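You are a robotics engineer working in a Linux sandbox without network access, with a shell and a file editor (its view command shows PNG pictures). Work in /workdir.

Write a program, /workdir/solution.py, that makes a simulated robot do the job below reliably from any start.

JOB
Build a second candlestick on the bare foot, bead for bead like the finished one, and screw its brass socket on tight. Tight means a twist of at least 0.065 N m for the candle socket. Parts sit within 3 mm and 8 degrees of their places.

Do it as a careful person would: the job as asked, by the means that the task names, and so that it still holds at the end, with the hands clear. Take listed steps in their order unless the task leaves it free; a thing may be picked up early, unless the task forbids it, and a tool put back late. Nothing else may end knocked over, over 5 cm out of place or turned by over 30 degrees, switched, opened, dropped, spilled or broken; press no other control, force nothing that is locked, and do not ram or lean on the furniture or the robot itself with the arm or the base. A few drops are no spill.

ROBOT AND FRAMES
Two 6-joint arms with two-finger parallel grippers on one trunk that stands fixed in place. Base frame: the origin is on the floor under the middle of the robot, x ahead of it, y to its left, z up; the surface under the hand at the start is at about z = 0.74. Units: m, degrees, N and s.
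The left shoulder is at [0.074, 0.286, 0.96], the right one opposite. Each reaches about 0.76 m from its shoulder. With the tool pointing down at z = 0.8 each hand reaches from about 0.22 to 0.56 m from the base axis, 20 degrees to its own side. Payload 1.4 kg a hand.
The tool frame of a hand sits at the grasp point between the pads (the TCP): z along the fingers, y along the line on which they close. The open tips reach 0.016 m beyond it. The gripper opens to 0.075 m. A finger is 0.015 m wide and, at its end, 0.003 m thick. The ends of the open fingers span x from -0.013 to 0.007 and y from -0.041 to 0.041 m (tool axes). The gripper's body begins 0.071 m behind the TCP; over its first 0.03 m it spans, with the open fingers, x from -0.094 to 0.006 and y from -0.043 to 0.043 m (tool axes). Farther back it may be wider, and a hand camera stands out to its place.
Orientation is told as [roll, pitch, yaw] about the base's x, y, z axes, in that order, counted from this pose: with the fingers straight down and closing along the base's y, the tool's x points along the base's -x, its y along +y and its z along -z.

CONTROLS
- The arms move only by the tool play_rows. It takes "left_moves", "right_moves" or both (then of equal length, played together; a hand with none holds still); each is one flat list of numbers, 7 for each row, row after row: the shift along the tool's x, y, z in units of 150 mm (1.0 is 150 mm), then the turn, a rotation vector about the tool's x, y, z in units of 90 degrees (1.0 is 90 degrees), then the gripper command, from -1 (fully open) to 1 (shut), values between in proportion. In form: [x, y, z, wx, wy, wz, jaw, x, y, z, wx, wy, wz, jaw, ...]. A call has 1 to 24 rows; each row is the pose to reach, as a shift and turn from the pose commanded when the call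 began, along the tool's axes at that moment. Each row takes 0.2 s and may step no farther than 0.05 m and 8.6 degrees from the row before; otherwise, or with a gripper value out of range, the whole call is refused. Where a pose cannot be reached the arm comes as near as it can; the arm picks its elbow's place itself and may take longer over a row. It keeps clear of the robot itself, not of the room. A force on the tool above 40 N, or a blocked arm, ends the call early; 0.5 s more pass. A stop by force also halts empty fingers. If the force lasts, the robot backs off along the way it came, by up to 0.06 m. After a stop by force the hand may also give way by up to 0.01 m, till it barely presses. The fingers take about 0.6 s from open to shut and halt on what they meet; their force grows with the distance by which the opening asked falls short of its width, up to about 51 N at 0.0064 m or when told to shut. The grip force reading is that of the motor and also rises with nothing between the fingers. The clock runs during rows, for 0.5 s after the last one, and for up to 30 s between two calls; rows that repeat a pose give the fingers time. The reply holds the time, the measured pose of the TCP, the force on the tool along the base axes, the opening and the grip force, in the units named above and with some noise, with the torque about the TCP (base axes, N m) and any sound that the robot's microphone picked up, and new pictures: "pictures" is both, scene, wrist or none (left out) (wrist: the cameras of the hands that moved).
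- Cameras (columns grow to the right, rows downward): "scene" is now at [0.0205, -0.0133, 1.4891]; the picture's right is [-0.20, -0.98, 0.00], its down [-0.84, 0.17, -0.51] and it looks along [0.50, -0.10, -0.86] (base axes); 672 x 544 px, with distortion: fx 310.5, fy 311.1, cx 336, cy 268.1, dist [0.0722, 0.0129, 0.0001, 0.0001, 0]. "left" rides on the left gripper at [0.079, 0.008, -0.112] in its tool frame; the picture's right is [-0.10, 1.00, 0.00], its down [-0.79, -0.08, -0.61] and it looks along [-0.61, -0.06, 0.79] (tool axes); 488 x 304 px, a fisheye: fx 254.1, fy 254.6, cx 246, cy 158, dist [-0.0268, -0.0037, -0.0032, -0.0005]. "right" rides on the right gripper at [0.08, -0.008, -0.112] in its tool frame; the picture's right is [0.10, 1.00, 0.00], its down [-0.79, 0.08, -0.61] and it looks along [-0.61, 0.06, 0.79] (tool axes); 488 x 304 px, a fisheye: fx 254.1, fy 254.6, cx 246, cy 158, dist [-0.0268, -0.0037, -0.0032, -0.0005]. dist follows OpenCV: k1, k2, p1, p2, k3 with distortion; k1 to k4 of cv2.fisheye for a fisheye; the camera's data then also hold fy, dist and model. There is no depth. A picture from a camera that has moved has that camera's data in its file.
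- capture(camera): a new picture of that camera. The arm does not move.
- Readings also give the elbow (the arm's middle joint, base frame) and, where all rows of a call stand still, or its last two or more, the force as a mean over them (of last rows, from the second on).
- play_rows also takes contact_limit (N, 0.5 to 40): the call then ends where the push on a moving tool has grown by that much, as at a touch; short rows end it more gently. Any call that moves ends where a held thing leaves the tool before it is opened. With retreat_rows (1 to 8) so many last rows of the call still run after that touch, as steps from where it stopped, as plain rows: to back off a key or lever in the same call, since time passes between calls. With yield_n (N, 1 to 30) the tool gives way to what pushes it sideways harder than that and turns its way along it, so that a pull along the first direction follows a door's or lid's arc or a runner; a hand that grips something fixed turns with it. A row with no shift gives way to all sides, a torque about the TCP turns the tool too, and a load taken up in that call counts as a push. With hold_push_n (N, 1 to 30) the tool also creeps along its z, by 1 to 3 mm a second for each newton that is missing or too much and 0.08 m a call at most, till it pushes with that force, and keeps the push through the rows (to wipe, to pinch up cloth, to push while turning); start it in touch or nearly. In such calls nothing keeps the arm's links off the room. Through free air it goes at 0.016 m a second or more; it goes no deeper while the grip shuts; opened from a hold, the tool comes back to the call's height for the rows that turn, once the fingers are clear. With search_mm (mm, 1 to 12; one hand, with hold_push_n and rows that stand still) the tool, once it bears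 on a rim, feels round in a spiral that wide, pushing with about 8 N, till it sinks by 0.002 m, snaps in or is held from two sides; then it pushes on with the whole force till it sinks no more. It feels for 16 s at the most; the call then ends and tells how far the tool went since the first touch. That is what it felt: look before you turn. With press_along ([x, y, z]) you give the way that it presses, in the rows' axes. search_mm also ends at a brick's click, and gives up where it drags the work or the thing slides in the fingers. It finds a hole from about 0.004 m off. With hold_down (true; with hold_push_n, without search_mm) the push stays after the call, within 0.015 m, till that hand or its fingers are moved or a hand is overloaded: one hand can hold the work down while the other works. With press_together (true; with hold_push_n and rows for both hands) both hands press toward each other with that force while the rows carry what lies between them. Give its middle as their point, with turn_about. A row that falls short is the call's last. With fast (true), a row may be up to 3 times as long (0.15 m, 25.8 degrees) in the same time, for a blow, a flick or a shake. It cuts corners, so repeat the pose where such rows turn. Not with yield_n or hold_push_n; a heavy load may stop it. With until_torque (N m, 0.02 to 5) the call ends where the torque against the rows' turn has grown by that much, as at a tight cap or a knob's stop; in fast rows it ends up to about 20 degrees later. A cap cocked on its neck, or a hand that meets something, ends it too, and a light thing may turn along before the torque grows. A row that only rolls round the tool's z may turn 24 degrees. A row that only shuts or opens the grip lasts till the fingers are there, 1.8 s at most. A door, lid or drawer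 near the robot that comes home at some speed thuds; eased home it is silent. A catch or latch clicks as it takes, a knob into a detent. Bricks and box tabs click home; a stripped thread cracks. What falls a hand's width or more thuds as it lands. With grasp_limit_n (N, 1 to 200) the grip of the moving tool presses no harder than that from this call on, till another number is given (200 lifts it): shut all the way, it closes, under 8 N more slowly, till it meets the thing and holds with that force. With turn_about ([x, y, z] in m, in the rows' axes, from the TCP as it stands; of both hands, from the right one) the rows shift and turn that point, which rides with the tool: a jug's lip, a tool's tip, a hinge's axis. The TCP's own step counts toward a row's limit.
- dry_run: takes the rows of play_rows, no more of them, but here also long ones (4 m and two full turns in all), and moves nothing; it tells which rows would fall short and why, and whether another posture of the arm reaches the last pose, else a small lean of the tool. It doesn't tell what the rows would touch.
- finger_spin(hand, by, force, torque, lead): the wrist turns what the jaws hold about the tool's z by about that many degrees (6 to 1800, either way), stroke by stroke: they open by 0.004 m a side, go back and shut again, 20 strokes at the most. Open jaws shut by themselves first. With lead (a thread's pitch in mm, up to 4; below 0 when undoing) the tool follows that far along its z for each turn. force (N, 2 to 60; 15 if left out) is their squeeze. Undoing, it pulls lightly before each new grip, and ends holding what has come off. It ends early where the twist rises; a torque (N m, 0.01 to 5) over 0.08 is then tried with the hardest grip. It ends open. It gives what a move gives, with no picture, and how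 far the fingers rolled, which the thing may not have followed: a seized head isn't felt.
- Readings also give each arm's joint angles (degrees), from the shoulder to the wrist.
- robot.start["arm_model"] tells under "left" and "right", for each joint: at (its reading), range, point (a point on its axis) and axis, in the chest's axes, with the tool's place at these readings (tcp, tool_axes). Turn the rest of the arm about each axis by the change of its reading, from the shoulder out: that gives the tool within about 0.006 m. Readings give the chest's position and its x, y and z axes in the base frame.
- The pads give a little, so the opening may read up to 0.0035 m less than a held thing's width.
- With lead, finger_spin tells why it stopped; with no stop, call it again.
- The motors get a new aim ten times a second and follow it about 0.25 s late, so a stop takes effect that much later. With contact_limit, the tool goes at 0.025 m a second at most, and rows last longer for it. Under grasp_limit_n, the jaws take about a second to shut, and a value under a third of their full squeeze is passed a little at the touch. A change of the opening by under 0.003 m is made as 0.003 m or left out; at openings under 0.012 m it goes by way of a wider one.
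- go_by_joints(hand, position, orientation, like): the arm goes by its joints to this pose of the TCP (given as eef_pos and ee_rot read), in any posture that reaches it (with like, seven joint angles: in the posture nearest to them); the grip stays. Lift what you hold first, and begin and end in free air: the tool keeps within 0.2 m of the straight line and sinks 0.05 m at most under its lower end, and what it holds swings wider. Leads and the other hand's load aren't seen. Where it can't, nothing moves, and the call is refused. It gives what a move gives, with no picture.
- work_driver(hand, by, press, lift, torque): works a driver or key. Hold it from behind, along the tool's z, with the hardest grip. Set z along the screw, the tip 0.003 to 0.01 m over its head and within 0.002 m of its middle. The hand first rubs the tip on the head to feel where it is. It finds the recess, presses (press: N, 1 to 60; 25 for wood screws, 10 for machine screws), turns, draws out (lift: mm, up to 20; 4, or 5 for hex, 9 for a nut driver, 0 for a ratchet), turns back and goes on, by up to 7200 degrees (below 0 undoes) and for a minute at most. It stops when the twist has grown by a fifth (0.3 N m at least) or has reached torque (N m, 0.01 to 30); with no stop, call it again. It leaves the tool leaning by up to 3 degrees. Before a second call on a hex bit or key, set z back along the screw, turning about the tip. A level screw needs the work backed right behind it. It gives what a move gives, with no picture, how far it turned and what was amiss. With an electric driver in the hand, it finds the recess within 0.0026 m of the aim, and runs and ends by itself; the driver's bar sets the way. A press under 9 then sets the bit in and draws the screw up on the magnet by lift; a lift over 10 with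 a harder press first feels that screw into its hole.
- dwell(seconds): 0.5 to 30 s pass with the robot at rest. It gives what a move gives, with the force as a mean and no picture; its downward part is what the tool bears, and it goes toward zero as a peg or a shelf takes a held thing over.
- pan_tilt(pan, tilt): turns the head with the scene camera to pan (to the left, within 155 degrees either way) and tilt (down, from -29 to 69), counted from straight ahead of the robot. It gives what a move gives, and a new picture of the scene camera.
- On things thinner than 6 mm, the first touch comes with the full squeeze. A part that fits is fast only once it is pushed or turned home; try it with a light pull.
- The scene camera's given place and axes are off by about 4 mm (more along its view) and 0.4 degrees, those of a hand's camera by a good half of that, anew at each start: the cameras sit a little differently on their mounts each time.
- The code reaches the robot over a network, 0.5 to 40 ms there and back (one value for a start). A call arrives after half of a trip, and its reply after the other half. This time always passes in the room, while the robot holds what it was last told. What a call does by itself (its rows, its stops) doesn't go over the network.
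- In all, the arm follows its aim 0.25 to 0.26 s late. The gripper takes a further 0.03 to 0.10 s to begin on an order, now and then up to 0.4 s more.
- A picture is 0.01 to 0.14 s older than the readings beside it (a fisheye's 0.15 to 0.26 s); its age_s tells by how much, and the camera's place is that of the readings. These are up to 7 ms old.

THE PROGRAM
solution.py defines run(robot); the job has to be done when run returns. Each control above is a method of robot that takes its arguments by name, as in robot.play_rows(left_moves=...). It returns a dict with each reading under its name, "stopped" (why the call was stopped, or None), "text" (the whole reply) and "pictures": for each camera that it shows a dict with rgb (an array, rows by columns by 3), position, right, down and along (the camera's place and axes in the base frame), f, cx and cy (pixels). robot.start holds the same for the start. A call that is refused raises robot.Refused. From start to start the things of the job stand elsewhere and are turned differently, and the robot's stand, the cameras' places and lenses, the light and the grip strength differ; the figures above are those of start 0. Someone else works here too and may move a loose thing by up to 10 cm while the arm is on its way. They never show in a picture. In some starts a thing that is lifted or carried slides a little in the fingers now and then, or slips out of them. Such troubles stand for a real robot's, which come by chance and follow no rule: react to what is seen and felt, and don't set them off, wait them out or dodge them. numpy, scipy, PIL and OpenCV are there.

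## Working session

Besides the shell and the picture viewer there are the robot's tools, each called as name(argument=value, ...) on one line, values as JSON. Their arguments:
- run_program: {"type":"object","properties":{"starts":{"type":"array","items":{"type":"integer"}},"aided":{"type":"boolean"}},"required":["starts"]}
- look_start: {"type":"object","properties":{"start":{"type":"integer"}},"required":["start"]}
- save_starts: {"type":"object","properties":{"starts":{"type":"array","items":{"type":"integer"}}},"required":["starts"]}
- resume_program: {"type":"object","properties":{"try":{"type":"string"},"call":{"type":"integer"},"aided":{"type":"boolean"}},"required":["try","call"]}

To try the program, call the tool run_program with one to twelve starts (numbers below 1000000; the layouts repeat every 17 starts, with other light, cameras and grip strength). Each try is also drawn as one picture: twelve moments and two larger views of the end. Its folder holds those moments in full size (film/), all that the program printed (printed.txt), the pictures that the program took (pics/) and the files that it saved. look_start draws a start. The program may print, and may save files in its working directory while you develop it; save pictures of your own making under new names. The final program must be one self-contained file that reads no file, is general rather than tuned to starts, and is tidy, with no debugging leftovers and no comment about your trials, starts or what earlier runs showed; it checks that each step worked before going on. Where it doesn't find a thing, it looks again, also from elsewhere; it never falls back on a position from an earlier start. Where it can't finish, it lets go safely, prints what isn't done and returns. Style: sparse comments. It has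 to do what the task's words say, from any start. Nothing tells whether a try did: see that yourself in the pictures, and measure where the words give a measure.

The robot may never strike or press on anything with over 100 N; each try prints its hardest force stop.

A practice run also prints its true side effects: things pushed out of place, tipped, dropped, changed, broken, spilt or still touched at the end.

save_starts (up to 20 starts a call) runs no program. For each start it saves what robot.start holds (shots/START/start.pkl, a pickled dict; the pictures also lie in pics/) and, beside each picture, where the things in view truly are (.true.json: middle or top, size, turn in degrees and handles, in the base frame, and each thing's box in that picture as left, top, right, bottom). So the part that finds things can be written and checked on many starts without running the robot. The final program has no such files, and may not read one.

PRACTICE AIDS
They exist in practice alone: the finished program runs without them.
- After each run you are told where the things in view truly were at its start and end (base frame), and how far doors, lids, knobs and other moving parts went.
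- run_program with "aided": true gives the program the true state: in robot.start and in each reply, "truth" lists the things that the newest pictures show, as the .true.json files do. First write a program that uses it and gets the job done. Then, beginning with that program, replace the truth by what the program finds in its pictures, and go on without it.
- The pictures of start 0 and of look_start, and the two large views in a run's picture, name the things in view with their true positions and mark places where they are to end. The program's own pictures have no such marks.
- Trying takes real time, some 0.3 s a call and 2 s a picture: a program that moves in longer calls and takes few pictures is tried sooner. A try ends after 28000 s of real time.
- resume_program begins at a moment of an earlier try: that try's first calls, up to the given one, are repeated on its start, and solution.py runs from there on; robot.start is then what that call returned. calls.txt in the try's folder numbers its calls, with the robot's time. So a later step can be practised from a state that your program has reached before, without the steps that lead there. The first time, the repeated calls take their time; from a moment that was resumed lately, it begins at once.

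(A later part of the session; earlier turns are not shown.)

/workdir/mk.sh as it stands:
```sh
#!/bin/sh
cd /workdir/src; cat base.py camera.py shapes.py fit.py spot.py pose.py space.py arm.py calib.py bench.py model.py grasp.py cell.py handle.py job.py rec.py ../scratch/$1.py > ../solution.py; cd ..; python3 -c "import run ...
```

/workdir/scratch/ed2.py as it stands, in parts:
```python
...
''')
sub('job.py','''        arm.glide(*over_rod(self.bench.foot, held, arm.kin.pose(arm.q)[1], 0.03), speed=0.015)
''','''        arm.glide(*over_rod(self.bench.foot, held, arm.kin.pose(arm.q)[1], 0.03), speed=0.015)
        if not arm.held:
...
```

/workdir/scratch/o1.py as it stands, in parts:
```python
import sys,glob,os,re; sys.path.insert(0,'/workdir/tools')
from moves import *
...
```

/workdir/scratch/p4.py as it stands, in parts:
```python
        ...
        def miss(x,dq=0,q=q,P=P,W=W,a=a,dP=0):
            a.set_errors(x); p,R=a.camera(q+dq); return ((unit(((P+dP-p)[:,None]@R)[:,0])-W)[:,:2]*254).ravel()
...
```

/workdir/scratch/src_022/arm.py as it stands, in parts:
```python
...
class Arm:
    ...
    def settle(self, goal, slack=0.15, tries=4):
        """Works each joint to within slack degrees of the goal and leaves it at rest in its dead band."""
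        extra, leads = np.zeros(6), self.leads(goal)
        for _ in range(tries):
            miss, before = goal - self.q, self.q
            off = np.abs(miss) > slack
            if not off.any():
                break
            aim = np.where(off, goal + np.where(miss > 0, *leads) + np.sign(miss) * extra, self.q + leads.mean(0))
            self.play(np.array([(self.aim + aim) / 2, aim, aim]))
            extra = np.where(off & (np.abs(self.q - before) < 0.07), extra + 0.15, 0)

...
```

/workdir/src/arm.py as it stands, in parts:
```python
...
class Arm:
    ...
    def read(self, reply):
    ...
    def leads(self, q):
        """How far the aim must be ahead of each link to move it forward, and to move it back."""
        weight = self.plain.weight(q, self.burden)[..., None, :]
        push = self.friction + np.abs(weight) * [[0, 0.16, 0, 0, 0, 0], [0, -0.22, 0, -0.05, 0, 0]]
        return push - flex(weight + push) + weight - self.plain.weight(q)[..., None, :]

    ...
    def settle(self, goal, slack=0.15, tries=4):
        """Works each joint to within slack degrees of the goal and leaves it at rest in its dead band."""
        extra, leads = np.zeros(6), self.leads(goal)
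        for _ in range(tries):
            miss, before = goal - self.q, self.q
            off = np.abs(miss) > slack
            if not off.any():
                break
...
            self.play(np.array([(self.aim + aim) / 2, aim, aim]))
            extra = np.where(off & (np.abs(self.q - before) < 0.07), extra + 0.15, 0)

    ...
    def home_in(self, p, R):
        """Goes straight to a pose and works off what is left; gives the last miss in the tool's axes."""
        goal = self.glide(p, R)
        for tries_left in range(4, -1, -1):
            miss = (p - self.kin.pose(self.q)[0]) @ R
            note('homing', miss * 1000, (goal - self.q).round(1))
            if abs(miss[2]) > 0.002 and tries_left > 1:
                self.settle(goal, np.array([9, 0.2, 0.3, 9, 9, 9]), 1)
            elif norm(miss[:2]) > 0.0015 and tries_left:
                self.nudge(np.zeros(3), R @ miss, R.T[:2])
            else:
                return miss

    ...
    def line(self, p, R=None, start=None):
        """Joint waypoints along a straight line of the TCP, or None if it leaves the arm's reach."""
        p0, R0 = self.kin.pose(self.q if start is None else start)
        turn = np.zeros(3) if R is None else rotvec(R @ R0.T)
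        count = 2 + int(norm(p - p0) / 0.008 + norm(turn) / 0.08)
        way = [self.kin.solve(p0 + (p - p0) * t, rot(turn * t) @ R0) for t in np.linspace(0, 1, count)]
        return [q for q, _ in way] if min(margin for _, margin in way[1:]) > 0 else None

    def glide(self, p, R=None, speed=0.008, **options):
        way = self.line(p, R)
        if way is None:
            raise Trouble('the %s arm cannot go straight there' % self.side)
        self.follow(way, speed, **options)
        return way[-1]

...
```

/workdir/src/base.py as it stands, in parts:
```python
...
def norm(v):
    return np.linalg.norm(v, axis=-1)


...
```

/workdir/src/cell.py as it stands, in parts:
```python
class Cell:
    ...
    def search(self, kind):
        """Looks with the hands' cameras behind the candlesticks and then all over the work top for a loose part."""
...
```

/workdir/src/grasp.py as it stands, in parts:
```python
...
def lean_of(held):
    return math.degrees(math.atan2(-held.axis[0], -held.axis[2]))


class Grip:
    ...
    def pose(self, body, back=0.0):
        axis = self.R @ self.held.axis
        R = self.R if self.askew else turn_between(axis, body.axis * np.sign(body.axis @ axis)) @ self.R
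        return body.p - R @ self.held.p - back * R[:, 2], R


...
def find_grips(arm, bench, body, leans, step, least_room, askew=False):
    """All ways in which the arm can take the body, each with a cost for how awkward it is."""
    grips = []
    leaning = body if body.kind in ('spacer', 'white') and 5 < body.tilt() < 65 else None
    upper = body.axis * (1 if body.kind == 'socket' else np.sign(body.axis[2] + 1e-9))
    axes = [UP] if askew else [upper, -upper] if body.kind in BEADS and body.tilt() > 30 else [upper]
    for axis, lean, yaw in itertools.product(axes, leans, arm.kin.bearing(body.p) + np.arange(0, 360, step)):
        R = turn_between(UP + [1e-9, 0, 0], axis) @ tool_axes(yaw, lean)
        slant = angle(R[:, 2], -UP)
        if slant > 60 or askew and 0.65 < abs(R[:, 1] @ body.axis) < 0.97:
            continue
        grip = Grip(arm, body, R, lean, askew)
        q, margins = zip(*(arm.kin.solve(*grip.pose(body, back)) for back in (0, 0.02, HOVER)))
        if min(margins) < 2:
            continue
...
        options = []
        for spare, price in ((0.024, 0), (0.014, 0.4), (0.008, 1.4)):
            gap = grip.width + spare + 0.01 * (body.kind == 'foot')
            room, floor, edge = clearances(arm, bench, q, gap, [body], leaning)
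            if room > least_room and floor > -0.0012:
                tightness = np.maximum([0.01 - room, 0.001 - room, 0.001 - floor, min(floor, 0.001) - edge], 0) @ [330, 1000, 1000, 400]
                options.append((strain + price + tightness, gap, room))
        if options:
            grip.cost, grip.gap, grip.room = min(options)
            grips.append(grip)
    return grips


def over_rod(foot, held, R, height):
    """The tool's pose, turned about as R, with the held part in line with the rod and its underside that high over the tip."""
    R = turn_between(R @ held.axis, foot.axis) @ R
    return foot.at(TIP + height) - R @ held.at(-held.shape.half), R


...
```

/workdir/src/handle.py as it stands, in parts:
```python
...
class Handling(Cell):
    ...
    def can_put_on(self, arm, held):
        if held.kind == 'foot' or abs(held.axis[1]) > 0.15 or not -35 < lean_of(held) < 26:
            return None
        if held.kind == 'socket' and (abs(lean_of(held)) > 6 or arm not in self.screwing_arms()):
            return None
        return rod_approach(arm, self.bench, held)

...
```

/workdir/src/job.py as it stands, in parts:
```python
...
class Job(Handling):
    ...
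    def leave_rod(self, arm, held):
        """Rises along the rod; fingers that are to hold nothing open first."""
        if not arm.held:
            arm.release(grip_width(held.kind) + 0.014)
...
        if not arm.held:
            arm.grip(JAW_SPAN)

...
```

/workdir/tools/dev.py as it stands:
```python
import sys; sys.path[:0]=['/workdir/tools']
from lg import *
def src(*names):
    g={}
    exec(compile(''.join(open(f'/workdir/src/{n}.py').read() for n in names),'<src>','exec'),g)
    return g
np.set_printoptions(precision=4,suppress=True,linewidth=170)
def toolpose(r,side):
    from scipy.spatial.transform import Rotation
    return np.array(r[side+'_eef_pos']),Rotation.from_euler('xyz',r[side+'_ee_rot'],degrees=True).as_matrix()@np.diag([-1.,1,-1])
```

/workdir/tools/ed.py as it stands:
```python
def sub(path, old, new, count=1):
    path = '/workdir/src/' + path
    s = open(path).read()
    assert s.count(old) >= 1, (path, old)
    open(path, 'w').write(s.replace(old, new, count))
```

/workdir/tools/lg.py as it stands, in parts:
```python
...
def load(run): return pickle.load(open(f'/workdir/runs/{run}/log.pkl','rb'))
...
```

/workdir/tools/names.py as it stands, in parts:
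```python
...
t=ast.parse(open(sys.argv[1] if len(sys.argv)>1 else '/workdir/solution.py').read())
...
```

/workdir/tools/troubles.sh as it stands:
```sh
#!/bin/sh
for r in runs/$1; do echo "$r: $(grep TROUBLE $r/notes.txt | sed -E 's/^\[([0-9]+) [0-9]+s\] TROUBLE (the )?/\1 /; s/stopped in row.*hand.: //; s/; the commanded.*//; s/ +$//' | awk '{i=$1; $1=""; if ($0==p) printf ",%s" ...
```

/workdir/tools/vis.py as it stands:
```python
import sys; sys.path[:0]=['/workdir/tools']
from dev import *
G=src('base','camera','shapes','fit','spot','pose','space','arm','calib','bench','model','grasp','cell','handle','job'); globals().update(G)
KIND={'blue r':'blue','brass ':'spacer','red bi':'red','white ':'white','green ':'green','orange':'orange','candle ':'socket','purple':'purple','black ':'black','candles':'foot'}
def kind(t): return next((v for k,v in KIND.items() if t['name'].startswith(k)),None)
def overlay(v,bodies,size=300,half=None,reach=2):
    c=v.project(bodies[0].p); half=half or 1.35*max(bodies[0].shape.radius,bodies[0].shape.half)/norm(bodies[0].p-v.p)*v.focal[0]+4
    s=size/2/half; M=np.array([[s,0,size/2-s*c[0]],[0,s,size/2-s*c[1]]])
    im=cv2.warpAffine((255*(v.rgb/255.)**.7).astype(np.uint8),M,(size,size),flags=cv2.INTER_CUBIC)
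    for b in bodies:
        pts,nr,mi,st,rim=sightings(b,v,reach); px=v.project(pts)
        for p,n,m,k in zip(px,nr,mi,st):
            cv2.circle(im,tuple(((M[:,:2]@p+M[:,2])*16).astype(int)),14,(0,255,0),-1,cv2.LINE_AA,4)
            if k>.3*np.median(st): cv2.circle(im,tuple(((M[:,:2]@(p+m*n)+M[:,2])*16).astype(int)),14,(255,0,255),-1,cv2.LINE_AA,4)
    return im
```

```bash
cd /workdir && cat > /tmp/p1.py <<'E'
import sys; sys.path.insert(0,'/workdir/tools')
from ed import sub
sub('arm.py',"""            aim = np.where(off, goal + np.where(miss > 0, *leads) + np.sign(miss) * extra, self.q + leads.mean(0))
""","""            aim = goal + np.where(off, np.where(miss > 0, *leads) + np.sign(miss) * extra, leads.mean(0))
""")
sub('grasp.py',"""        strain = slant / 60 + max(0, 8 - min(margins)) / 6 + max(0, 42 - q[0][2]) / 2.5 + abs(q[0][5]) / 200 + abs(q[0][4] - 90) / 60
""","""        stretch = max(0, 42 - q[0][2]) / 2.5 + max(0, q[0][1] - 65) / 4
        strain = stretch + slant / 60 + max(0, 8 - min(margins)) / 6 + abs(q[0][5]) / 200 + abs(q[0][4] - 90) / 60
""")
sub('job.py',"""        arm.glide(*over_rod(self.bench.foot, held, arm.kin.pose(arm.q)[1], 0.03), speed=0.015)
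""","""        tops = [over_rod(self.bench.foot, held, arm.kin.pose(arm.q)[1], height) for height in (0.03, 0.018, 0.008, 0.0)]
        arm.glide(*next((top for top in tops if arm.line(*top)), tops[-1]), speed=0.015)
""")
E
python3 /tmp/p1.py && ./mk.sh e14 && cat > scratch/d1.py <<'E'
import glob,re,os
for d in sorted(glob.glob('runs/02[5-9]*')+glob.glob('runs/031*')):
    ex=None; cur=None; out=[]
    for l in open(d+'/notes.txt'):
        m=re.search(r'examined (\w+) \d \[.*?\] ([0-9.]+) ([0-9.]+)(?: vs .* t(\d+))?',l)
        if m: ex=m.groups(); cur=None
        m=re.search(r'\] grip (\w+) \w+ (-?\d+)',l)
        if m and ex and m.group(1)==ex[0]: cur=dict(kind=ex[0],tilt=round(float(ex[1])),true=ex[3],lean=int(m.group(2)),dips=0,t=None); out.append(cur)
        m=re.search(r'\] miss .* t(\d+)/',l)
        if m and cur and cur['t'] is None: cur['t']=int(m.group(1))
        if 'dipped' in l and cur: cur['dips']+=1
    for c in out:
        if c['dips']>1 or (c['t'] or 0)>=8 or (c['dips'] and c['tilt']>8 and c['kind'] in('spacer','white')): print(d[5:],*c.values(),end=' | ')
E
python3 scratch/d1.py
```

```text
025_start0 red 0 180 0 1 179 | 025_start3 blue 0 180 0 1 179 | 025_start3 orange 0 180 0 1 179 | 025_start4 white 34 33 -20 1 2 | 025_start6 white 43 41 0 1 9 | 025_start7 spacer 36 33 -30 1 5 | 025_start7 spacer 3 0 0 1 8 | 025_start8 spacer 42 43 0 1 2 | 025_start8 orange 0 180 0 1 179 | 026_start12 spacer 35 33 0 1 2 | 026_start15 blue 0 180 0 1 179 | 026_start15 spacer 35 33 0 2 2 | 026_start15 green 23 0 40 2 2 | 026_start9 blue 0 180 20 4 178 | 026_start9 spacer 46 45 20 1 2 | 026_start9 green 0 0 20 8 1 | 026_start9 green 0 0 20 2 4 | 027_start1 blue 68 112 -30 1 175 | 027_start15 blue 0 180 0 1 179 | 027_start15 spacer 25 33 0 1 8 | 027_start2 green 0 180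 0 1 179 | 027_start3 orange 0 180 0 1 179 | 027_start5 white 39 40 0 1 2 | 027_start8 spacer 43 43 20 1 3 | 027_start8 orange 0 180 0 1 179 | 027_start9 blue 0 180 10 1 180 | 028_start215 white 0 0 20 2 1 | 029_start301 spacer 33 33 0 1 4 | 029_start304 blue 0 180 0 1 179 | 029_start304 spacer 36 33 0 1 2 | 029_start304 red 3 0 0 2 2 | 029_start307 blue 68 112 -30 1 177 | 029_start307 spacer 0 0 0 2 0 | 029_start308 green 0 180 0 1 179 | 029_start309 orange 0 180 0 1 180 | 029_start310 white 38 33 -20 1 6 | 029_start310 socket 2 0 0 2 0 | 029_start311 white 36 40 0 1 6 | 031_start304 blue 0 180 0 1 180 | 031_start304 spacer 31 33 0 1 1 | 031_start304 green 8 0 -20 2 3 | 031_start306 blue 0 0 20 2 0 | 031_start306 red 0 180 0 1 179 | 031_start312 white 43 41 0 1 7 | 031_start313 spacer 30 33 -30 8 4 | 031_start314 orange 0 180 0 1 179 | 031_start315 blue 0 180 20 3 180 | 031_start315 spacer 44 45 20 1 1 | 031_start315 green 0 0 20 2 0 | 031_start315 orange 0 0 20 2 1 | 
```

```bash
cd /workdir && ./mk.sh e14 && tail -5 solution.py && grep -c "tops = \[over_rod" solution.py
```

```text
def experiment(robot):
    note.job = Job(robot)
    note.job.work()
1
```

run_program(starts=[320,321,322,323,324,325,326,327,328,329,330,331], aided=true)

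```text
start 320: the program ran to its end; ended at 1258 s after 561 calls; force stops 0; side effects: none; picture: runs/034_start320/film.png
truly, at the start (base frame, m): candlestick foot middle [0.576, -0.045, 0.834], turned 79.0 degrees; blue round bead middle [0.277, -0.207, 0.757], turned 83.0 degrees; brass spacer bead middle [0.396, 0.109, 0.755], turned 121.0 degrees; red bicone bead middle [0.398, -0.04, 0.762], turned 155.0 degrees; white disc bead middle [0.381, -0.174, 0.756], turned 102.0 degrees; green barrel bead middle [0.475, -0.215, 0.764], turned 85.0 degrees; brass spacer bead middle [0.442, -0.152, 0.755], turned -85.0 degrees; orange round bead middle [0.577, -0.229, 0.761], turned 69.0 degrees; candle socket middle [0.508, -0.161, 0.769], turned -68.0 degrees; purple round bead middle [0.421, -0.284, 0.764], turned -88.0 degrees; black barrel bead middle [0.47, 0.03, 0.764], turned -88.0 degrees; finished candlestick middle [0.518, 0.122, 0.848], turned -88.0 degrees; blue project board middle [0.473, -0.07, 0.745], turned -88.0 degrees
truly, at the end (base frame, m): candlestick foot middle [0.3, 0.031, 0.824], turned 103.0 degrees; blue round bead middle [0.3, 0.031, 0.776], turned 177.0 degrees; brass spacer bead middle [0.301, 0.031, 0.795], turned 129.0 degrees; red bicone bead middle [0.301, 0.032, 0.813], turned -141.0 degrees; white disc bead middle [0.3, 0.032, 0.831], turned -173.0 degrees; green barrel bead middle [0.3, 0.031, 0.851], turned -95.0 degrees; brass spacer bead middle [0.299, 0.032, 0.87], turned -35.0 degrees; orange round bead middle [0.3, 0.032, 0.887], turned 111.0 degrees; candle socket middle [0.3, 0.031, 0.917], turned 42.0 degrees; purple round bead middle [0.421, -0.284, 0.764], turned -88.0 degrees
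The candlestick is built and its socket is tight.

start 321: the program ran to its end; ended at 1425 s after 615 calls; force stops 0; side effects: none; picture: runs/034_start321/film.png
truly, at the start (base frame, m): candlestick foot middle [0.597, 0.08, 0.834], turned 90.0 degrees; blue round bead middle [0.36, 0.261, 0.754], turned -57.0 degrees; brass spacer bead middle [0.401, 0.137, 0.751], turned 135.0 degrees; red bicone bead middle [0.395, 0.026, 0.752], turned -148.0 degrees; white disc bead middle [0.427, 0.204, 0.756], turned -113.0 degrees; green barrel bead middle [0.608, -0.134, 0.764], turned -14.0 degrees; brass spacer bead middle [0.582, 0.159, 0.755], turned 60.0 degrees; orange round bead middle [0.461, 0.05, 0.761], turned 21.0 degrees; candle socket middle [0.517, -0.134, 0.769], turned -128.0 degrees; purple round bead middle [0.455, -0.165, 0.764], turned -90.0 degrees; black barrel bead middle [0.515, 0.147, 0.764], turned -90.0 degrees; finished candlestick middle [0.567, 0.237, 0.848], turned -90.0 degrees; blue project board middle [0.515, 0.047, 0.745], turned -90.0 degrees
truly, at the end (base frame, m): candlestick foot middle [0.364, -0.245, 0.824], turned 87.0 degrees; blue round bead middle [0.365, -0.245, 0.776], turned -140.0 degrees; brass spacer bead middle [0.364, -0.245, 0.795], turned 136.0 degrees; red bicone bead middle [0.364, -0.245, 0.813], turned -145.0 degrees; white disc bead middle [0.364, -0.245, 0.831], turned 172.0 degrees; green barrel bead middle [0.364, -0.245, 0.851], turned 58.0 degrees; brass spacer bead middle [0.364, -0.246, 0.87], turned -135.0 degrees; orange round bead middle [0.364, -0.245, 0.887], turned 89.0 degrees; candle socket middle [0.364, -0.245, 0.917], turned -51.0 degrees; purple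 round bead middle [0.455, -0.165, 0.764], turned -90.0 degrees
The candlestick is built and its socket is tight.

start 322: the program ran to its end; ended at 1293 s after 563 calls; force stops 0; side effects: none; picture: runs/034_start322/film.png
truly, at the start (base frame, m): candlestick foot middle [0.412, -0.091, 0.834], turned -89.0 degrees; blue round bead middle [0.469, -0.272, 0.764], turned 152.0 degrees; brass spacer bead middle [0.256, 0.126, 0.753], turned 50.0 degrees; red bicone bead middle [0.285, -0.214, 0.762], turned -89.0 degrees; white disc bead middle [0.462, 0.008, 0.756], turned 165.0 degrees; green barrel bead middle [0.451, -0.32, 0.764], turned -180.0 degrees; brass spacer bead middle [0.263, -0.262, 0.751], turned 99.0 degrees; orange round bead middle [0.373, -0.3, 0.761], turned 30.0 degrees; candle socket middle [0.404, -0.241, 0.769], turned 18.0 degrees; finished candlestick middle [0.419, 0.099, 0.848], turned -89.0 degrees; black barrel bead middle [0.369, 0.008, 0.764], turned -89.0 degrees; purple round bead middle [0.318, -0.306, 0.764], turned -89.0 degrees; blue project board middle [0.372, -0.092, 0.745], turned -89.0 degrees
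truly, at the end (base frame, m): candlestick foot middle [0.329, -0.103, 0.834], turned -117.0 degrees; blue round bead middle [0.329, -0.102, 0.786], turned 128.0 degrees; brass spacer bead middle [0.329, -0.103, 0.88], turned -50.0 degrees; red bicone bead middle [0.328, -0.103, 0.823], turned -82.0 degrees; white disc bead middle [0.329, -0.102, 0.841], turned 141.0 degrees; green barrel bead middle [0.329, -0.103, 0.861], turned -177.0 degrees; brass spacer bead middle [0.328, -0.103, 0.805], turned 127.0 degrees; orange round bead middle [0.328, -0.103, 0.897], turned 90.0 degrees; candle socket middle [0.329, -0.103, 0.927], turned 53.0 degrees; purple round bead middle [0.318, -0.306, 0.764], turned -89.0 degrees
The candlestick is built and its socket is tight.

start 323: the program ran to its end; ended at 1410 s after 601 calls; force stops 0; side effects: none; picture: runs/034_start323/film.png
truly, at the start (base frame, m): candlestick foot middle [0.493, -0.074, 0.834], turned -90.0 degrees; blue round bead middle [0.482, -0.306, 0.764], turned -47.0 degrees; brass spacer bead middle [0.407, -0.034, 0.755], turned 4.0 degrees; red bicone bead middle [0.258, -0.185, 0.752], turned -60.0 degrees; white disc bead middle [0.364, 0.111, 0.756], turned -81.0 degrees; green barrel bead middle [0.299, -0.063, 0.754], turned -167.0 degrees; brass spacer bead middle [0.345, 0.057, 0.755], turned -96.0 degrees; orange round bead middle [0.346, -0.114, 0.761], turned 62.0 degrees; candle socket middle [0.533, -0.222, 0.761], turned 115.0 degrees; finished candlestick middle [0.477, 0.092, 0.848], turned -92.0 degrees; black barrel bead middle [0.422, 0.004, 0.764], turned -92.0 degrees; blue project board middle [0.418, -0.096, 0.745], turned -92.0 degrees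; purple round bead middle [0.35, -0.305, 0.764], turned -92.0 degrees
truly, at the end (base frame, m): candlestick foot middle [0.242, 0.11, 0.824], turned -74.0 degrees; blue round bead middle [0.241, 0.11, 0.776], turned -5.0 degrees; brass spacer bead middle [0.241, 0.11, 0.87], turned 48.0 degrees; red bicone bead middle [0.242, 0.109, 0.813], turned -68.0 degrees; white disc bead middle [0.242, 0.109, 0.831], turned -57.0 degrees; green barrel bead middle [0.241, 0.11, 0.851], turned 120.0 degrees; brass spacer bead middle [0.241, 0.109, 0.795], turned -114.0 degrees; orange round bead middle [0.241, 0.111, 0.887], turned -52.0 degrees; candle socket middle [0.242, 0.11, 0.917], turned 113.0 degrees; purple round bead middle [0.35, -0.305, 0.764], turned -92.0 degrees
The candlestick is built and its socket is tight.

start 324: the program ran to its end; ended at 1269 s after 537 calls; force stops 0; side effects: none; picture: runs/034_start324/film.png
truly, at the start (base frame, m): candlestick foot middle [0.313, -0.026, 0.834], turned 1.0 degrees; blue round bead middle [0.253, 0.164, 0.757], turned 36.0 degrees; brass spacer bead middle [0.45, 0.069, 0.755], turned -16.0 degrees; red bicone bead middle [0.417, -0.187, 0.762], turned -47.0 degrees; white disc bead middle [0.362, 0.063, 0.756], turned -144.0 degrees; green barrel bead middle [0.423, -0.037, 0.764], turned 72.0 degrees; brass spacer bead middle [0.311, 0.301, 0.751], turned 162.0 degrees; orange round bead middle [0.297, -0.143, 0.751], turned -169.0 degrees; candle socket middle [0.483, -0.105, 0.769], turned -60.0 degrees; finished candlestick middle [0.467, 0.237, 0.848], turned -90.0 degrees; purple round bead middle [0.355, -0.165, 0.764], turned -90.0 degrees; black barrel bead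 middle [0.415, 0.147, 0.764], turned -90.0 degrees; blue project board middle [0.415, 0.047, 0.745], turned -90.0 degrees
truly, at the end (base frame, m): candlestick foot middle [0.314, -0.335, 0.824], turned -75.0 degrees; blue round bead middle [0.314, -0.334, 0.776], turned 174.0 degrees; brass spacer bead middle [0.313, -0.335, 0.87], turned -91.0 degrees; red bicone bead middle [0.313, -0.335, 0.813], turned -96.0 degrees; white disc bead middle [0.314, -0.336, 0.831], turned -167.0 degrees; green barrel bead middle [0.313, -0.335, 0.851], turned 3.0 degrees; brass spacer bead middle [0.314, -0.336, 0.795], turned -85.0 degrees; orange round bead middle [0.313, -0.335, 0.887], turned 155.0 degrees; candle socket middle [0.314, -0.335, 0.917], turned -31.0 degrees; finished candlestick middle [0.467, 0.237, 0.848], turned -90.0 degrees; purple round bead middle [0.355, -0.165, 0.764], turned -90.0 degrees
The candlestick is built and its socket is tight.

start 325: the program ran to its end; ended at 1362 s after 576 calls; force stops 0; side effects: none; picture: runs/034_start325/film.png
truly, at the start (base frame, m): candlestick foot middle [0.589, 0.094, 0.834], turned -16.0 degrees; blue round bead middle [0.403, 0.119, 0.764], turned -103.0 degrees; brass spacer bead middle [0.396, 0.27, 0.755], turned 162.0 degrees; red bicone bead middle [0.499, -0.003, 0.762], turned 14.0 degrees; white disc bead middle [0.633, -0.002, 0.746], turned -108.0 degrees; green barrel bead middle [0.541, -0.241, 0.754], turned 163.0 degrees; brass spacer bead middle [0.398, 0.039, 0.755], turned 113.0 degrees; orange round bead middle [0.458, 0.273, 0.761], turned 119.0 degrees; candle socket middle [0.419, -0.077, 0.769], turned -94.0 degrees; finished candlestick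 middle [0.548, 0.245, 0.848], turned -88.0 degrees; black barrel bead middle [0.498, 0.153, 0.764], turned -88.0 degrees; blue project board middle [0.501, 0.053, 0.745], turned -88.0 degrees; purple round bead middle [0.447, -0.16, 0.764], turned -88.0 degrees
truly, at the end (base frame, m): candlestick foot middle [0.4, -0.316, 0.824], turned -84.0 degrees; blue round bead middle [0.4, -0.316, 0.776], turned 178.0 degrees; brass spacer bead middle [0.4, -0.316, 0.87], turned 46.0 degrees; red bicone bead middle [0.401, -0.316, 0.813], turned -51.0 degrees; white disc bead middle [0.4, -0.317, 0.831], turned 144.0 degrees; green barrel bead middle [0.4, -0.317, 0.851], turned -157.0 degrees; brass spacer bead middle [0.4, -0.317, 0.795], turned 118.0 degrees; orange round bead middle [0.399, -0.316, 0.887], turned -110.0 degrees; candle socket middle [0.4, -0.316, 0.917], turned -128.0 degrees
The candlestick is built and its socket is tight.

start 326: the program ran to its end; ended at 1851 s after 759 calls; force stops 0; side effects: none; picture: runs/034_start326/film.png
truly, at the start (base frame, m): candlestick foot middle [0.461, -0.05, 0.834], turned 165.0 degrees; blue round bead middle [0.233, -0.268, 0.757], turned -100.0 degrees; brass spacer bead middle [0.368, -0.059, 0.755], turned -177.0 degrees; red bicone bead middle [0.465, -0.197, 0.762], turned -150.0 degrees; white disc bead middle [0.255, 0.069, 0.754], turned -178.0 degrees; green barrel bead middle [0.483, -0.138, 0.754], turned 37.0 degrees; brass spacer bead middle [0.252, -0.175, 0.751], turned 41.0 degrees; orange round bead middle [0.228, 0.166, 0.753], turned 152.0 degrees; candle socket middle [0.291, -0.058, 0.769], turned -152.0 degrees; black barrel bead middle [0.365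, 0.047, 0.764], turned -90.0 degrees; purple round bead middle [0.305, -0.265, 0.764], turned -90.0 degrees; finished candlestick middle [0.417, 0.137, 0.848], turned -90.0 degrees; blue project board middle [0.365, -0.053, 0.745], turned -90.0 degrees
truly, at the end (base frame, m): candlestick foot middle [0.316, 0.281, 0.824], turned -164.0 degrees; blue round bead middle [0.316, 0.281, 0.776], turned 129.0 degrees; brass spacer bead middle [0.317, 0.282, 0.87], turned 151.0 degrees; red bicone bead middle [0.317, 0.281, 0.813], turned -33.0 degrees; white disc bead middle [0.316, 0.282, 0.831], turned -91.0 degrees; green barrel bead middle [0.316, 0.282, 0.851], turned 157.0 degrees; brass spacer bead middle [0.316, 0.282, 0.795], turned 110.0 degrees; orange round bead middle [0.316, 0.281, 0.887], turned -179.0 degrees; candle socket middle [0.316, 0.281, 0.917], turned -54.0 degrees; purple round bead middle [0.305, -0.265, 0.764], turned -90.0 degrees
The candlestick is built and its socket is tight.

start 327: the program ran to its end; ended at 1358 s after 569 calls; force stops 0; side effects: none; picture: runs/034_start327/film.png
truly, at the start (base frame, m): candlestick foot middle [0.504, 0.039, 0.834], turned -90.0 degrees; blue round bead middle [0.518, -0.078, 0.764], turned 4.0 degrees; brass spacer bead middle [0.405, 0.139, 0.755], turned -90.0 degrees; red bicone bead middle [0.551, 0.125, 0.762], turned -78.0 degrees; white disc bead middle [0.353, 0.252, 0.753], turned -29.0 degrees; green barrel bead middle [0.386, -0.011, 0.764], turned 38.0 degrees; brass spacer bead middle [0.421, 0.205, 0.755], turned 85.0 degrees; orange round bead middle [0.346, 0.106, 0.751], turned 103.0 degrees; candle socket middle [0.523, -0.199, 0.769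], turned -104.0 degrees; finished candlestick middle [0.517, 0.229, 0.848], turned -90.0 degrees; black barrel bead middle [0.465, 0.139, 0.764], turned -90.0 degrees; purple round bead middle [0.404, -0.173, 0.764], turned -90.0 degrees; blue project board middle [0.464, 0.039, 0.745], turned -90.0 degrees
truly, at the end (base frame, m): candlestick foot middle [0.306, -0.252, 0.824], turned -97.0 degrees; blue round bead middle [0.307, -0.252, 0.776], turned -101.0 degrees; brass spacer bead middle [0.307, -0.253, 0.795], turned -92.0 degrees; red bicone bead middle [0.306, -0.252, 0.813], turned -142.0 degrees; white disc bead middle [0.305, -0.252, 0.831], turned -162.0 degrees; green barrel bead middle [0.306, -0.252, 0.851], turned -4.0 degrees; brass spacer bead middle [0.306, -0.252, 0.87], turned 104.0 degrees; orange round bead middle [0.306, -0.252, 0.887], turned -65.0 degrees; candle socket middle [0.306, -0.252, 0.917], turned -58.0 degrees; purple round bead middle [0.404, -0.173, 0.764], turned -90.0 degrees; finished candlestick middle [0.517, 0.229, 0.848], turned -90.0 degrees
The candlestick is built and its socket is tight.

start 328: the program ran to its end; ended at 1586 s after 700 calls; force stops 0; side effects: none; picture: runs/034_start328/film.png
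truly, at the start (base frame, m): candlestick foot middle [0.563, -0.009, 0.834], turned -86.0 degrees; blue round bead middle [0.409, -0.131, 0.756], turned 141.0 degrees; brass spacer bead middle [0.445, 0.244, 0.751], turned 70.0 degrees; red bicone bead middle [0.612, 0.081, 0.762], turned -87.0 degrees; white disc bead middle [0.403, 0.138, 0.753], turned 85.0 degrees; green barrel bead middle [0.478, -0.018, 0.764], turned -140.0 degrees; brass spacer bead middle [0.554, 0.08, 0.755], turned -84.0 degrees; orange round bead middle [0.47, 0.191, 0.761], turned 69.0 degrees; candle socket middle [0.566, -0.256, 0.769], turned -93.0 degrees; purple round bead middle [0.476, -0.226, 0.764], turned -86.0 degrees; blue project board middle [0.523, -0.011, 0.745], turned -86.0 degrees; black barrel bead middle [0.517, 0.089, 0.764], turned -86.0 degrees; finished candlestick middle [0.563, 0.182, 0.848], turned -86.0 degrees
truly, at the end (base frame, m): candlestick foot middle [0.432, -0.36, 0.824], turned -126.0 degrees; blue round bead middle [0.432, -0.361, 0.776], turned 129.0 degrees; brass spacer bead middle [0.432, -0.361, 0.795], turned -143.0 degrees; red bicone bead middle [0.432, -0.361, 0.813], turned -119.0 degrees; white disc bead middle [0.432, -0.361, 0.831], turned 113.0 degrees; green barrel bead middle [0.432, -0.361, 0.851], turned 111.0 degrees; brass spacer bead middle [0.432, -0.361, 0.87], turned -129.0 degrees; orange round bead middle [0.431, -0.361, 0.887], turned -101.0 degrees; candle socket middle [0.432, -0.36, 0.917], turned 88.0 degrees; purple round bead middle [0.476, -0.226, 0.764], turned -86.0 degrees
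The candlestick is built and its socket is tight.

start 329: the program ran to its end; ended at 1503 s after 622 calls; force stops 0; side effects: none; picture: runs/034_start329/film.png
truly, at the start (base frame, m): candlestick foot middle [0.561, -0.064, 0.834], turned 95.0 degrees; blue round bead middle [0.413, -0.17, 0.764], turned -142.0 degrees; brass spacer bead middle [0.574, 0.015, 0.755], turned 172.0 degrees; red bicone bead middle [0.391, -0.11, 0.752], turned 171.0 degrees; white disc bead middle [0.441, 0.171, 0.754], turned -105.0 degrees; green barrel bead middle [0.475, -0.044, 0.764], turned 128.0 degrees; brass spacer bead middle [0.424, 0.028, 0.755], turned -6.0 degrees; orange round bead middle [0.58, -0.294, 0.761], turned 178.0 degrees; candle socket middle [0.527, -0.199, 0.769], turned 27.0 degrees; purple round bead middle [0.455, -0.295, 0.764], turned -89.0 degrees; black barrel bead middle [0.507, 0.018, 0.764], turned -89.0 degrees; finished candlestick middle [0.557, 0.109, 0.848], turned -89.0 degrees; blue project board middle [0.51, -0.082, 0.745], turned -89.0 degrees
truly, at the end (base frame, m): candlestick foot middle [0.361, 0.323, 0.824], turned 86.0 degrees; blue round bead middle [0.361, 0.324, 0.776], turned -148.0 degrees; brass spacer bead middle [0.361, 0.323, 0.87], turned 150.0 degrees; red bicone bead middle [0.361, 0.324, 0.813], turned 127.0 degrees; white disc bead middle [0.362, 0.323, 0.831], turned -78.0 degrees; green barrel bead middle [0.361, 0.324, 0.851], turned 132.0 degrees; brass spacer bead middle [0.361, 0.324, 0.795], turned 12.0 degrees; orange round bead middle [0.361, 0.323, 0.887], turned -151.0 degrees; candle socket middle [0.361, 0.323, 0.917], turned 107.0 degrees; purple round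 bead middle [0.455, -0.295, 0.764], turned -89.0 degrees
The candlestick is built and its socket is tight.

start 330: the program ran to its end; ended at 1369 s after 583 calls; force stops 0; side effects: none; picture: runs/034_start330/film.png
truly, at the start (base frame, m): candlestick foot middle [0.427, 0.003, 0.834], turned -169.0 degrees; blue round bead middle [0.293, -0.223, 0.754], turned 106.0 degrees; brass spacer bead middle [0.299, 0.081, 0.755], turned -31.0 degrees; red bicone bead middle [0.423, -0.219, 0.762], turned 158.0 degrees; white disc bead middle [0.298, 0.231, 0.756], turned -157.0 degrees; green barrel bead middle [0.341, 0.156, 0.764], turned -174.0 degrees; brass spacer bead middle [0.295, -0.035, 0.751], turned -122.0 degrees; orange round bead middle [0.372, -0.115, 0.761], turned 176.0 degrees; candle socket middle [0.533, -0.139, 0.76], turned 109.0 degrees; finished candlestick middle [0.448, 0.192, 0.848], turned -87.0 degrees; purple round bead middle [0.36, -0.216, 0.764], turned -87.0 degrees; black barrel bead middle [0.402, 0.099, 0.764], turned -87.0 degrees; blue project board middle [0.408, -0.001, 0.745], turned -87.0 degrees
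truly, at the end (base frame, m): candlestick foot middle [0.305, -0.376, 0.824], turned 128.0 degrees; blue round bead middle [0.306, -0.376, 0.776], turned 75.0 degrees; brass spacer bead middle [0.306, -0.376, 0.87], turned -115.0 degrees; red bicone bead middle [0.306, -0.376, 0.813], turned 110.0 degrees; white disc bead middle [0.306, -0.376, 0.831], turned 29.0 degrees; green barrel bead middle [0.306, -0.376, 0.851], turned 68.0 degrees; brass spacer bead middle [0.306, -0.376, 0.795], turned -157.0 degrees; orange round bead middle [0.306, -0.376, 0.887], turned 109.0 degrees; candle socket middle [0.305, -0.376, 0.917], turned 110.0 degrees; purple round bead middle [0.36, -0.216, 0.764], turned -87.0 degrees; finished candlestick middle [0.448, 0.192, 0.848], turned -87.0 degrees
The candlestick is built and its socket is tight.

start 331: the program ran to its end; ended at 1392 s after 596 calls; force stops 0; side effects: none; picture: runs/034_start331/film.png
truly, at the start (base frame, m): candlestick foot middle [0.545, 0.097, 0.831], turned 130.0 degrees; blue round bead middle [0.344, 0.101, 0.764], turned 108.0 degrees; brass spacer bead middle [0.416, -0.095, 0.755], turned 175.0 degrees; red bicone bead middle [0.419, 0.059, 0.762], turned 0.0 degrees; white disc bead middle [0.354, 0.017, 0.756], turned -126.0 degrees; green barrel bead middle [0.397, -0.158, 0.764], turned 6.0 degrees; brass spacer bead middle [0.469, -0.209, 0.752], turned -155.0 degrees; orange round bead middle [0.26, -0.101, 0.751], turned -11.0 degrees; candle socket middle [0.515, -0.036, 0.769], turned -58.0 degrees; purple round bead middle [0.355, -0.165, 0.764], turned -90.0 degrees; black barrel bead middle [0.415, 0.147, 0.764], turned -90.0 degrees; finished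 candlestick middle [0.467, 0.237, 0.848], turned -90.0 degrees; blue project board middle [0.415, 0.047, 0.745], turned -90.0 degrees
truly, at the end (base frame, m): candlestick foot middle [0.306, 0.365, 0.824], turned -151.0 degrees; blue round bead middle [0.307, 0.365, 0.776], turned 146.0 degrees; brass spacer bead middle [0.305, 0.365, 0.795], turned -108.0 degrees; red bicone bead middle [0.307, 0.364, 0.813], turned 32.0 degrees; white disc bead middle [0.307, 0.365, 0.831], turned -79.0 degrees; green barrel bead middle [0.306, 0.364, 0.851], turned 56.0 degrees; brass spacer bead middle [0.306, 0.364, 0.87], turned 14.0 degrees; orange round bead middle [0.306, 0.365, 0.887], turned 64.0 degrees; candle socket middle [0.306, 0.365, 0.917], turned 64.0 degrees; finished candlestick middle [0.467, 0.237, 0.848], turned -90.0 degrees; purple round bead middle [0.355, -0.165, 0.764], turned -90.0 degrees
The candlestick is built and its socket is tight.
```

```bash
cd /workdir; sh tools/troubles.sh '034*'; cat > tools/audit.py <<'E'
# per aided run: fixed things disturbed, how long the run was, count of set-downs, max force readings
import sys,glob,os,re; sys.path.insert(0,'/workdir/tools')
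from vis import *
for d in sorted(glob.glob('/workdir/runs/'+sys.argv[1])):
    run=os.path.basename(d); L=load(run); seen={}; sounds=[]; fm=0
    for i,(n,kw,r,t) in enumerate(L):
        for x in r.get('truth') or []:
            if x['name'][:5] in('purpl','black','finis') or 'board' in x['name']: seen.setdefault(x['name'][:8],[]).append([*x['centre'],x['tilt']])
        m=re.search(r'.*(thud|crack|click|sound|heard).*',r.get('text',''))
        if m: sounds.append((i+1,m.group(0)[:40]))
        for s in('left','right'): fm=max(fm,norm(np.array(r.get(s+'_ft_force',[0,0,0]),float)))
    txt=open(d+'/notes.txt').read()
    print(run,{k:(int(norm(np.array(v)[:,:3]-v[0][:3]).max()*1000),int(np.ptp(np.array(v)[:,3]))) for k,v in seen.items() if norm(np.array(v)[:,:3]-v[0][:3]).max()>0.0016 or np.ptp(np.array(v)[:,3])>1},
          'downs',txt.count('set down'),'dips',txt.count('dipped'),'F %.0f'%fm,sounds)
E
python3 tools/audit.py '03[14]*'
```

```text
runs/034_start320: 
runs/034_start321: 
runs/034_start322: 
runs/034_start323:  | foot is not where it was seen @177 | red part is not on the rod @204
runs/034_start324: 
runs/034_start325:  | a foot is not where it was seen @89
runs/034_start326:  | there is no way to take the spacer part @194 | left arm was stopped: the held thing left the tool @560
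runs/034_start327: 
runs/034_start328:  | fingers do not get round the foot part @77 | a foot is not where it was seen @108
runs/034_start329:  | left arm was stopped: the held thing left the tool @79
runs/034_start330:  | spacer part lies badly in the fingers @148,151 | spacer part is not on the rod @168
runs/034_start331:  | orange part is not where it was seen @343
031_start303 {} downs 6 dips 8 F 15 []
031_start304 {} downs 4 dips 9 F 15 []
031_start306 {} downs 2 dips 9 F 11 []
031_start312 {} downs 5 dips 8 F 17 []
031_start313 {} downs 4 dips 16 F 11 []
031_start314 {} downs 4 dips 8 F 11 []
031_start315 {} downs 3 dips 12 F 11 []
031_start316 {} downs 3 dips 8 F 16 []
034_start320 {} downs 1 dips 8 F 16 []
034_start321 {} downs 5 dips 8 F 18 []
034_start322 {} downs 3 dips 9 F 12 []
034_start323 {} downs 3 dips 10 F 12 []
034_start324 {} downs 2 dips 8 F 12 []
034_start325 {} downs 4 dips 8 F 16 []
034_start326 {} downs 10 dips 8 F 12 []
034_start327 {} downs 4 dips 8 F 16 []
034_start328 {} downs 5 dips 9 F 12 []
034_start329 {'black ba': (3, 0)} downs 5 dips 8 F 16 []
034_start330 {} downs 4 dips 9 F 12 []
034_start331 {} downs 4 dips 8 F 10 []
```

```bash
cd /workdir && n() { cut -c1-170 runs/$1/notes.txt | awk -F'[][ ]' -v a=$2 -v b=$3 '$2>=a && $2<=b'; }; n 034_start323 166 204 | grep -v "homing"; echo; n 034_start330 138 170 | grep -v "homing\| rod \["; echo; n 034_start328 62 80; echo; grep "examined\| grip [a-z]\|TROUBLE\|set down" runs/034_start326/notes.txt | cut -c1-110 | sed -E 's/ [0-9]+s\]/]/' | head -48
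```

```text
[167 383s] held [0.5 0.1 7.3] 9.8333 0.0026 [0.55, 0.62] 0.0288 vs [-1.9 -1.2 -0.1] t180
[170 390s] held [0.5 0.1 7.3] 9.8333 0.0026 [0.57, 0.66] 0.0288 vs [-1.8 -1.3  0. ] t180
[170 390s] rod [-0.2  3.9  0.1] 0.9216 vs [-1.   0.2 -2.4] t0
[172 394s] held [0.5 0.1 7.3] 9.8333 0.0026 [0.55, 0.61] 0.0288 vs [-1.2 -1.8  0.2] t180
[172 394s] rod [0.626 0.289 0.051] 0.9622 vs [-0.4  0.5 -2.3] t0
[172 394s] miss [ 1.8  0.3 -4.5] true [ 1. -2. -2.] t180/0
[174 395s] held [0.5 0.1 7.3] 9.8333 0.0026 [0.59, 0.62] 0.0288 vs [-2.3 -0.4 -0.1] t179
[174 395s] rod [-1.2  0.3  0. ] 0.938 vs [-1.6  0.8 -2.3] t0
[174 395s] miss [-0.4  0.3 -4.2] true [-1. -1. -2.] t179/0
[176 399s] held [0.5 0.1 7.3] 9.8333 0.0026 [0.62, 0.65] 0.0288 vs [-0.5 -1.6 -0.3] t177
[176 399s] rod [-1.2 -6.5 -0. ] 0.3826 vs [-2.8 -5.7 -2.3] t0
[177 401s] TROUBLE the foot is not where it was seen 
[180 406s] held [0.5 0.1 7.3] 9.8333 0.0026 [0.61, 0.61] 0.0288 vs [-2.3 -0.8 -0.1] t178
[181 411s] set down 0.1479 [ 0.359 -0.39   0.759] 0.0
[182 412s] held [0.5 0.1 7.3] 9.8333 0.0026 [0.56, 0.64] 0.0288 vs [-2.6 -1.  -0.2] t180
[183 414s] down [-0.603 -0.43  -0.359] vs [-2.6 -1.4 -0.4] t180
[194 439s] stand [0.244 0.112 0.824] 0.0653 0.7626 vs [-0.9 -1.2 -0.2] t0
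[199 452s] rod [-0.23  -0.141 -0.083] 0.6546 vs [-1.1 -1.4 -0.1] t0
[199 452s] shown [0.679 0.727 0.   ]
[201 456s] rod [-0.116  0.013 -0.034] 0.7418 vs [-1.2 -1.4 -0.2] t0
[201 456s] shown [0.679 0.727 0.   ]
[204 463s] rod [0.5 1.  0.1] 0.8685 vs [-0.7 -0.3 -0.1] t0
[204 463s] shown [0.714 0.636 0.   ]
[204 463s] TROUBLE the red part is not on the rod 

[139 318s] held [ 2.   0.2 13.7] -29.8772 0.0043 [0.25, 0.18] 0.025 vs [-0.8 -0.6  1.4] t4
[139 318s] miss [-1.6 -1.  -4.9] true [-2.   1.  -3.5] t4/0
[142 321s] held [ 2.   0.2 13.7] -29.8772 0.0043 [0.25, 0.15] 0.025 vs [-0.5  0.2  0.4] t5
[142 321s] miss [-0.1 -0.1 -5.9] true [ 0.   2.  -5.5] t5/0
[144 324s] held [ 2.5  0.1 13.9] -29.9617 0.0062 [0.33, 0.27] 0.0246 vs [-1.3 -2.   0.4] t24
[144 324s] dipped [2.5 3.8 3. ] true [2.  4.  3.5] t24/0
[148 331s] TROUBLE the spacer part lies badly in the fingers 
[151 336s] TROUBLE the spacer part lies badly in the fingers 
[153 337s] held [ 2.7 -0.  13.5] -30.501 0.0039 [0.7, 0.71] 0.0246 vs [-2.3 -2.7  0.3] t71
[154 342s] set down 0.2222 [ 0.396 -0.307  0.756] 0.0
[155 343s] held [ 2.7 -0.  13.5] -30.501 0.0039 [0.62, 0.62] 0.0246 vs [-1.2 -2.3  0.5] t27
[156 346s] down [ 2.1 -0.3  5. ] vs [-0.8 -2.3  0.5] t27
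[163 360s] shown [0.75 0.  ]
[166 368s] shown [0.714 0.   ]
[168 372s] shown [0.75 0.  ]
[168 372s] TROUBLE the spacer part is not on the rod 

[64 150s] hover [-0.127  0.157 -0.088] 0.8856
[65 153s] homing [-1.8 -0.3  0.5] [-0.   0.4 -0.8  0.2  0.   0.1]
[67 155s] homing [2.9 1.8 1.1] [ 0.2  0.3 -0.3  0.7 -0.1  0.1]
[70 159s] homing [ 0.5 -0.7  2.1] [-0.   0.3 -0.1 -0.1  0.1  0.1]
[71 160s] homing [-2.4  0.2 -1.9] [ 0.  -0.3 -0.  -0.1  0.1  0.1]
[74 163s] homing [ 6.5 -0.7  0. ] [-0.  -0.2  0.7  0.8  0.1  0.1]
[77 168s] TROUBLE the fingers do not get round the foot part 

[63] grip foot left 20 False 0.039 0.3799 8.039
[79] set down 3.5697 [0.318 0.28  0.854] 0.0
[98] examined blue 2 [ 0.231 -0.265  0.757] 66.0562 0.7235 vs [-2.4  2.5 -0.4] t67
[98] grip blue right -90 False 0.057 1.9456 12.1721
[108] set down 6.1712 [0.3   0.02  0.773] 89.8006
[121] examined blue 2 [0.292 0.013 0.766] 89.9985 0.5871 vs [-2.4  3.   0.4] t90
[121] grip blue left -50 False 0.047 3.4154 9.4001
[138] set down 1.9451 [0.441 0.285 0.763] 20.0407
[148] examined blue 1 [0.439 0.286 0.754] 0.0015 0.7411 vs [-1.9  2.4  0. ] t180
[148] grip blue left 0 False 0.057 0.022 0.1734
[194] examined spacer 2 [ 0.248 -0.171  0.748] 61.0611 0.5364 vs [-2.6  3.7 -2.5] t35
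[194] TROUBLE there is no way to take the spacer part 
[202] examined spacer 2 [ 0.249 -0.173  0.751] 36.6886 0.5078 vs [-2.1  2.4  0.1] t35
[202] grip spacer left 60 False 0.04 3.2819 9.1554
[221] set down 1.8573 [0.298 0.027 0.768] 15.2934
[232] examined spacer 1 [0.302 0.022 0.755] 0.0001 0.7315 vs [-2.1  2.8  0.5] t0
[232] grip spacer left 0 False 0.05 0.3062 0.3991
[262] examined red 2 [ 0.462 -0.195  0.762] 3.754 0.6313 vs [-2.7  2.1  0.2] t0
[262] grip red right 0 False 0.054 0.213 5.2964
[272] set down 1.1005 [0.3   0.02  0.767] 0.0
[283] examined red 1 [0.299 0.019 0.762] 0.0004 0.6497 vs [-2.8  3.1  0. ] t0
[283] grip red left 0 False 0.054 0.3072 0.3395
[314] examined white 2 [0.252 0.072 0.755] 42.8374 0.7711 vs [-2.6  3.5  0.5] t41
[314] grip white left -50 False 0.056 2.6884 8.6163
[325] set down 1.8591 [0.442 0.288 0.76 ] 19.5014
[334] examined white 1 [0.44  0.28  0.746] 0.0011 0.6915 vs [-2.1  2.7  0. ] t0
[334] grip white left 0 False 0.056 0.0953 0.1312
[362] examined green 2 [ 0.48  -0.136  0.754] 0.7403 0.5058 vs [-2.6  2.   0.1] t0
[362] grip green right 0 False 0.046 1.3171 5.8727
[372] set down 0.526 [0.29  0.031 0.772] 0.0
[383] examined green 1 [0.29  0.032 0.764] 0.0021 0.6343 vs [-2.6  2.7 -0. ] t0
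[383] grip green left 0 False 0.046 0.1247 0.2422
[411] examined spacer 1 [ 0.365 -0.056  0.755] 0.0004 0.5772 vs [-3.3  2.5  0.5] t0
[411] grip spacer left 0 False 0.05 0.3599 0.4589
[442] examined orange 2 [0.226 0.169 0.753] 69.3371 0.5958 vs [-2.1  3.1 -0. ] t112
[442] grip orange left -15 True 0.05 1.8206 15.5359
[451] set down 5.6935 [0.29  0.088 0.77 ] 75.2178
[464] examined orange 2 [0.297 0.097 0.763] 68.7888 0.4503 vs [-2.   2.6 -0.1] t112
[464] grip orange left 60 False 0.05 0.812 6.0336
[475] set down 1.6791 [0.288 0.075 0.767] 23.0186
[488] examined orange 2 [0.29  0.068 0.763] 86.265 0.5682 vs [-2.9  3.4 -0. ] t90
[488] grip orange right -40 False 0.05 0.7814 6.498
[508] set down 1.6487 [0.299 0.024 0.77 ] 16.9793
[519] examined orange 1 [0.298 0.024 0.761] 0.0012 0.8203 vs [-2.3  2.8 -0. ] t0
[519] grip orange left 0 False 0.05 0.3069 0.4855
[548] examined socket 1 [ 0.289 -0.056  0.769] 0.0052 0.9411 vs [-2.5  2.2  0. ] t0
[548] grip socket left 0 False 0.052 0.0655 0.0949
[560] TROUBLE the left arm was stopped: stopped in row 11 (left hand): the held thing left the tool; the
```

```bash
cd /workdir && cat > /tmp/p1.py <<'E'
import sys; sys.path.insert(0,'/workdir/tools')
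from ed import sub
sub('handle.py',"not -35 < lean_of(held) < 26","not -26 < lean_of(held) < 26")
sub('arm.py',"""        goal = self.glide(p, R)
        for tries_left""","""        goal = self.glide(p, R)
        slack = 0.0015 if goal[1] < 58 else 0.0028  # far out, the joints creep at every small step
        for tries_left""")
sub('arm.py',"elif norm(miss[:2]) > 0.0015 and tries_left","elif norm(miss[:2]) > slack and tries_left")
E
python3 /tmp/p1.py && ./mk.sh e14 && cat > scratch/s1.py <<'E'
import sys,glob,os,re; sys.path.insert(0,'/workdir/tools')
from vis import *
for d in sorted(glob.glob('runs/02[5-9]*')+glob.glob('runs/03[14]*')):
    lines=open(d+'/notes.txt').read().split('\n'); L=None; k=None
    for j,l in enumerate(lines):
        m=re.search(r'\] grip (\w+) (\w+)',l)
        if m: k,side=m.groups(); gi=int(l[1:].split()[0])
        if 'left the tool' in l or 'slipped out' in l:
            L=L or load(os.path.basename(d)); i=int(l[1:].split()[0])
            s=next((x for x in range(i-1,i-8,-1) if L[x][2].get('stopped')),i-1)
            p=np.array(L[s][2][side+'_eef_pos'])
            nx=next((x for x in lines[j:] if 'examined '+k in x or (k=='foot' and ' stand ' in x)),'')
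            m=re.search(r'\[([-0-9. ]+)\] ([0-9.]+)',nx[12:])
            q=np.array(m.group(1).split(),float) if m else None
            print(d[5:],k,'z %.2f'%p[2],'rolled %.0f'%(norm((q-p)[:2])*1000) if m else 'none',m and round(float(m.group(2))),end=' | ')
E
python3 scratch/s1.py
```

```text
025_start4 socket z 0.96 rolled 86 106 | 025_start6 socket z 0.82 rolled 7 0 | 026_start11 socket z 0.83 rolled 1 0 | 026_start9 foot z 0.94 rolled 27 10 | 027_start1 foot z 0.92 rolled 37 12 | 027_start1 spacer z 0.83 rolled 83 0 | 027_start9 spacer z 0.81 rolled 4 40 | 029_start306 foot z 0.96 rolled 34 4 | 029_start306 foot z 0.96 rolled 24 7 | 029_start311 spacer z 0.81 rolled 7 0 | 029_start311 spacer z 0.79 rolled 6 0 | 031_start314 socket z 0.87 rolled 46 0 | 034_start326 socket z 0.83 rolled 11 0 | 034_start329 foot z 1.00 rolled 16 0 | 
```

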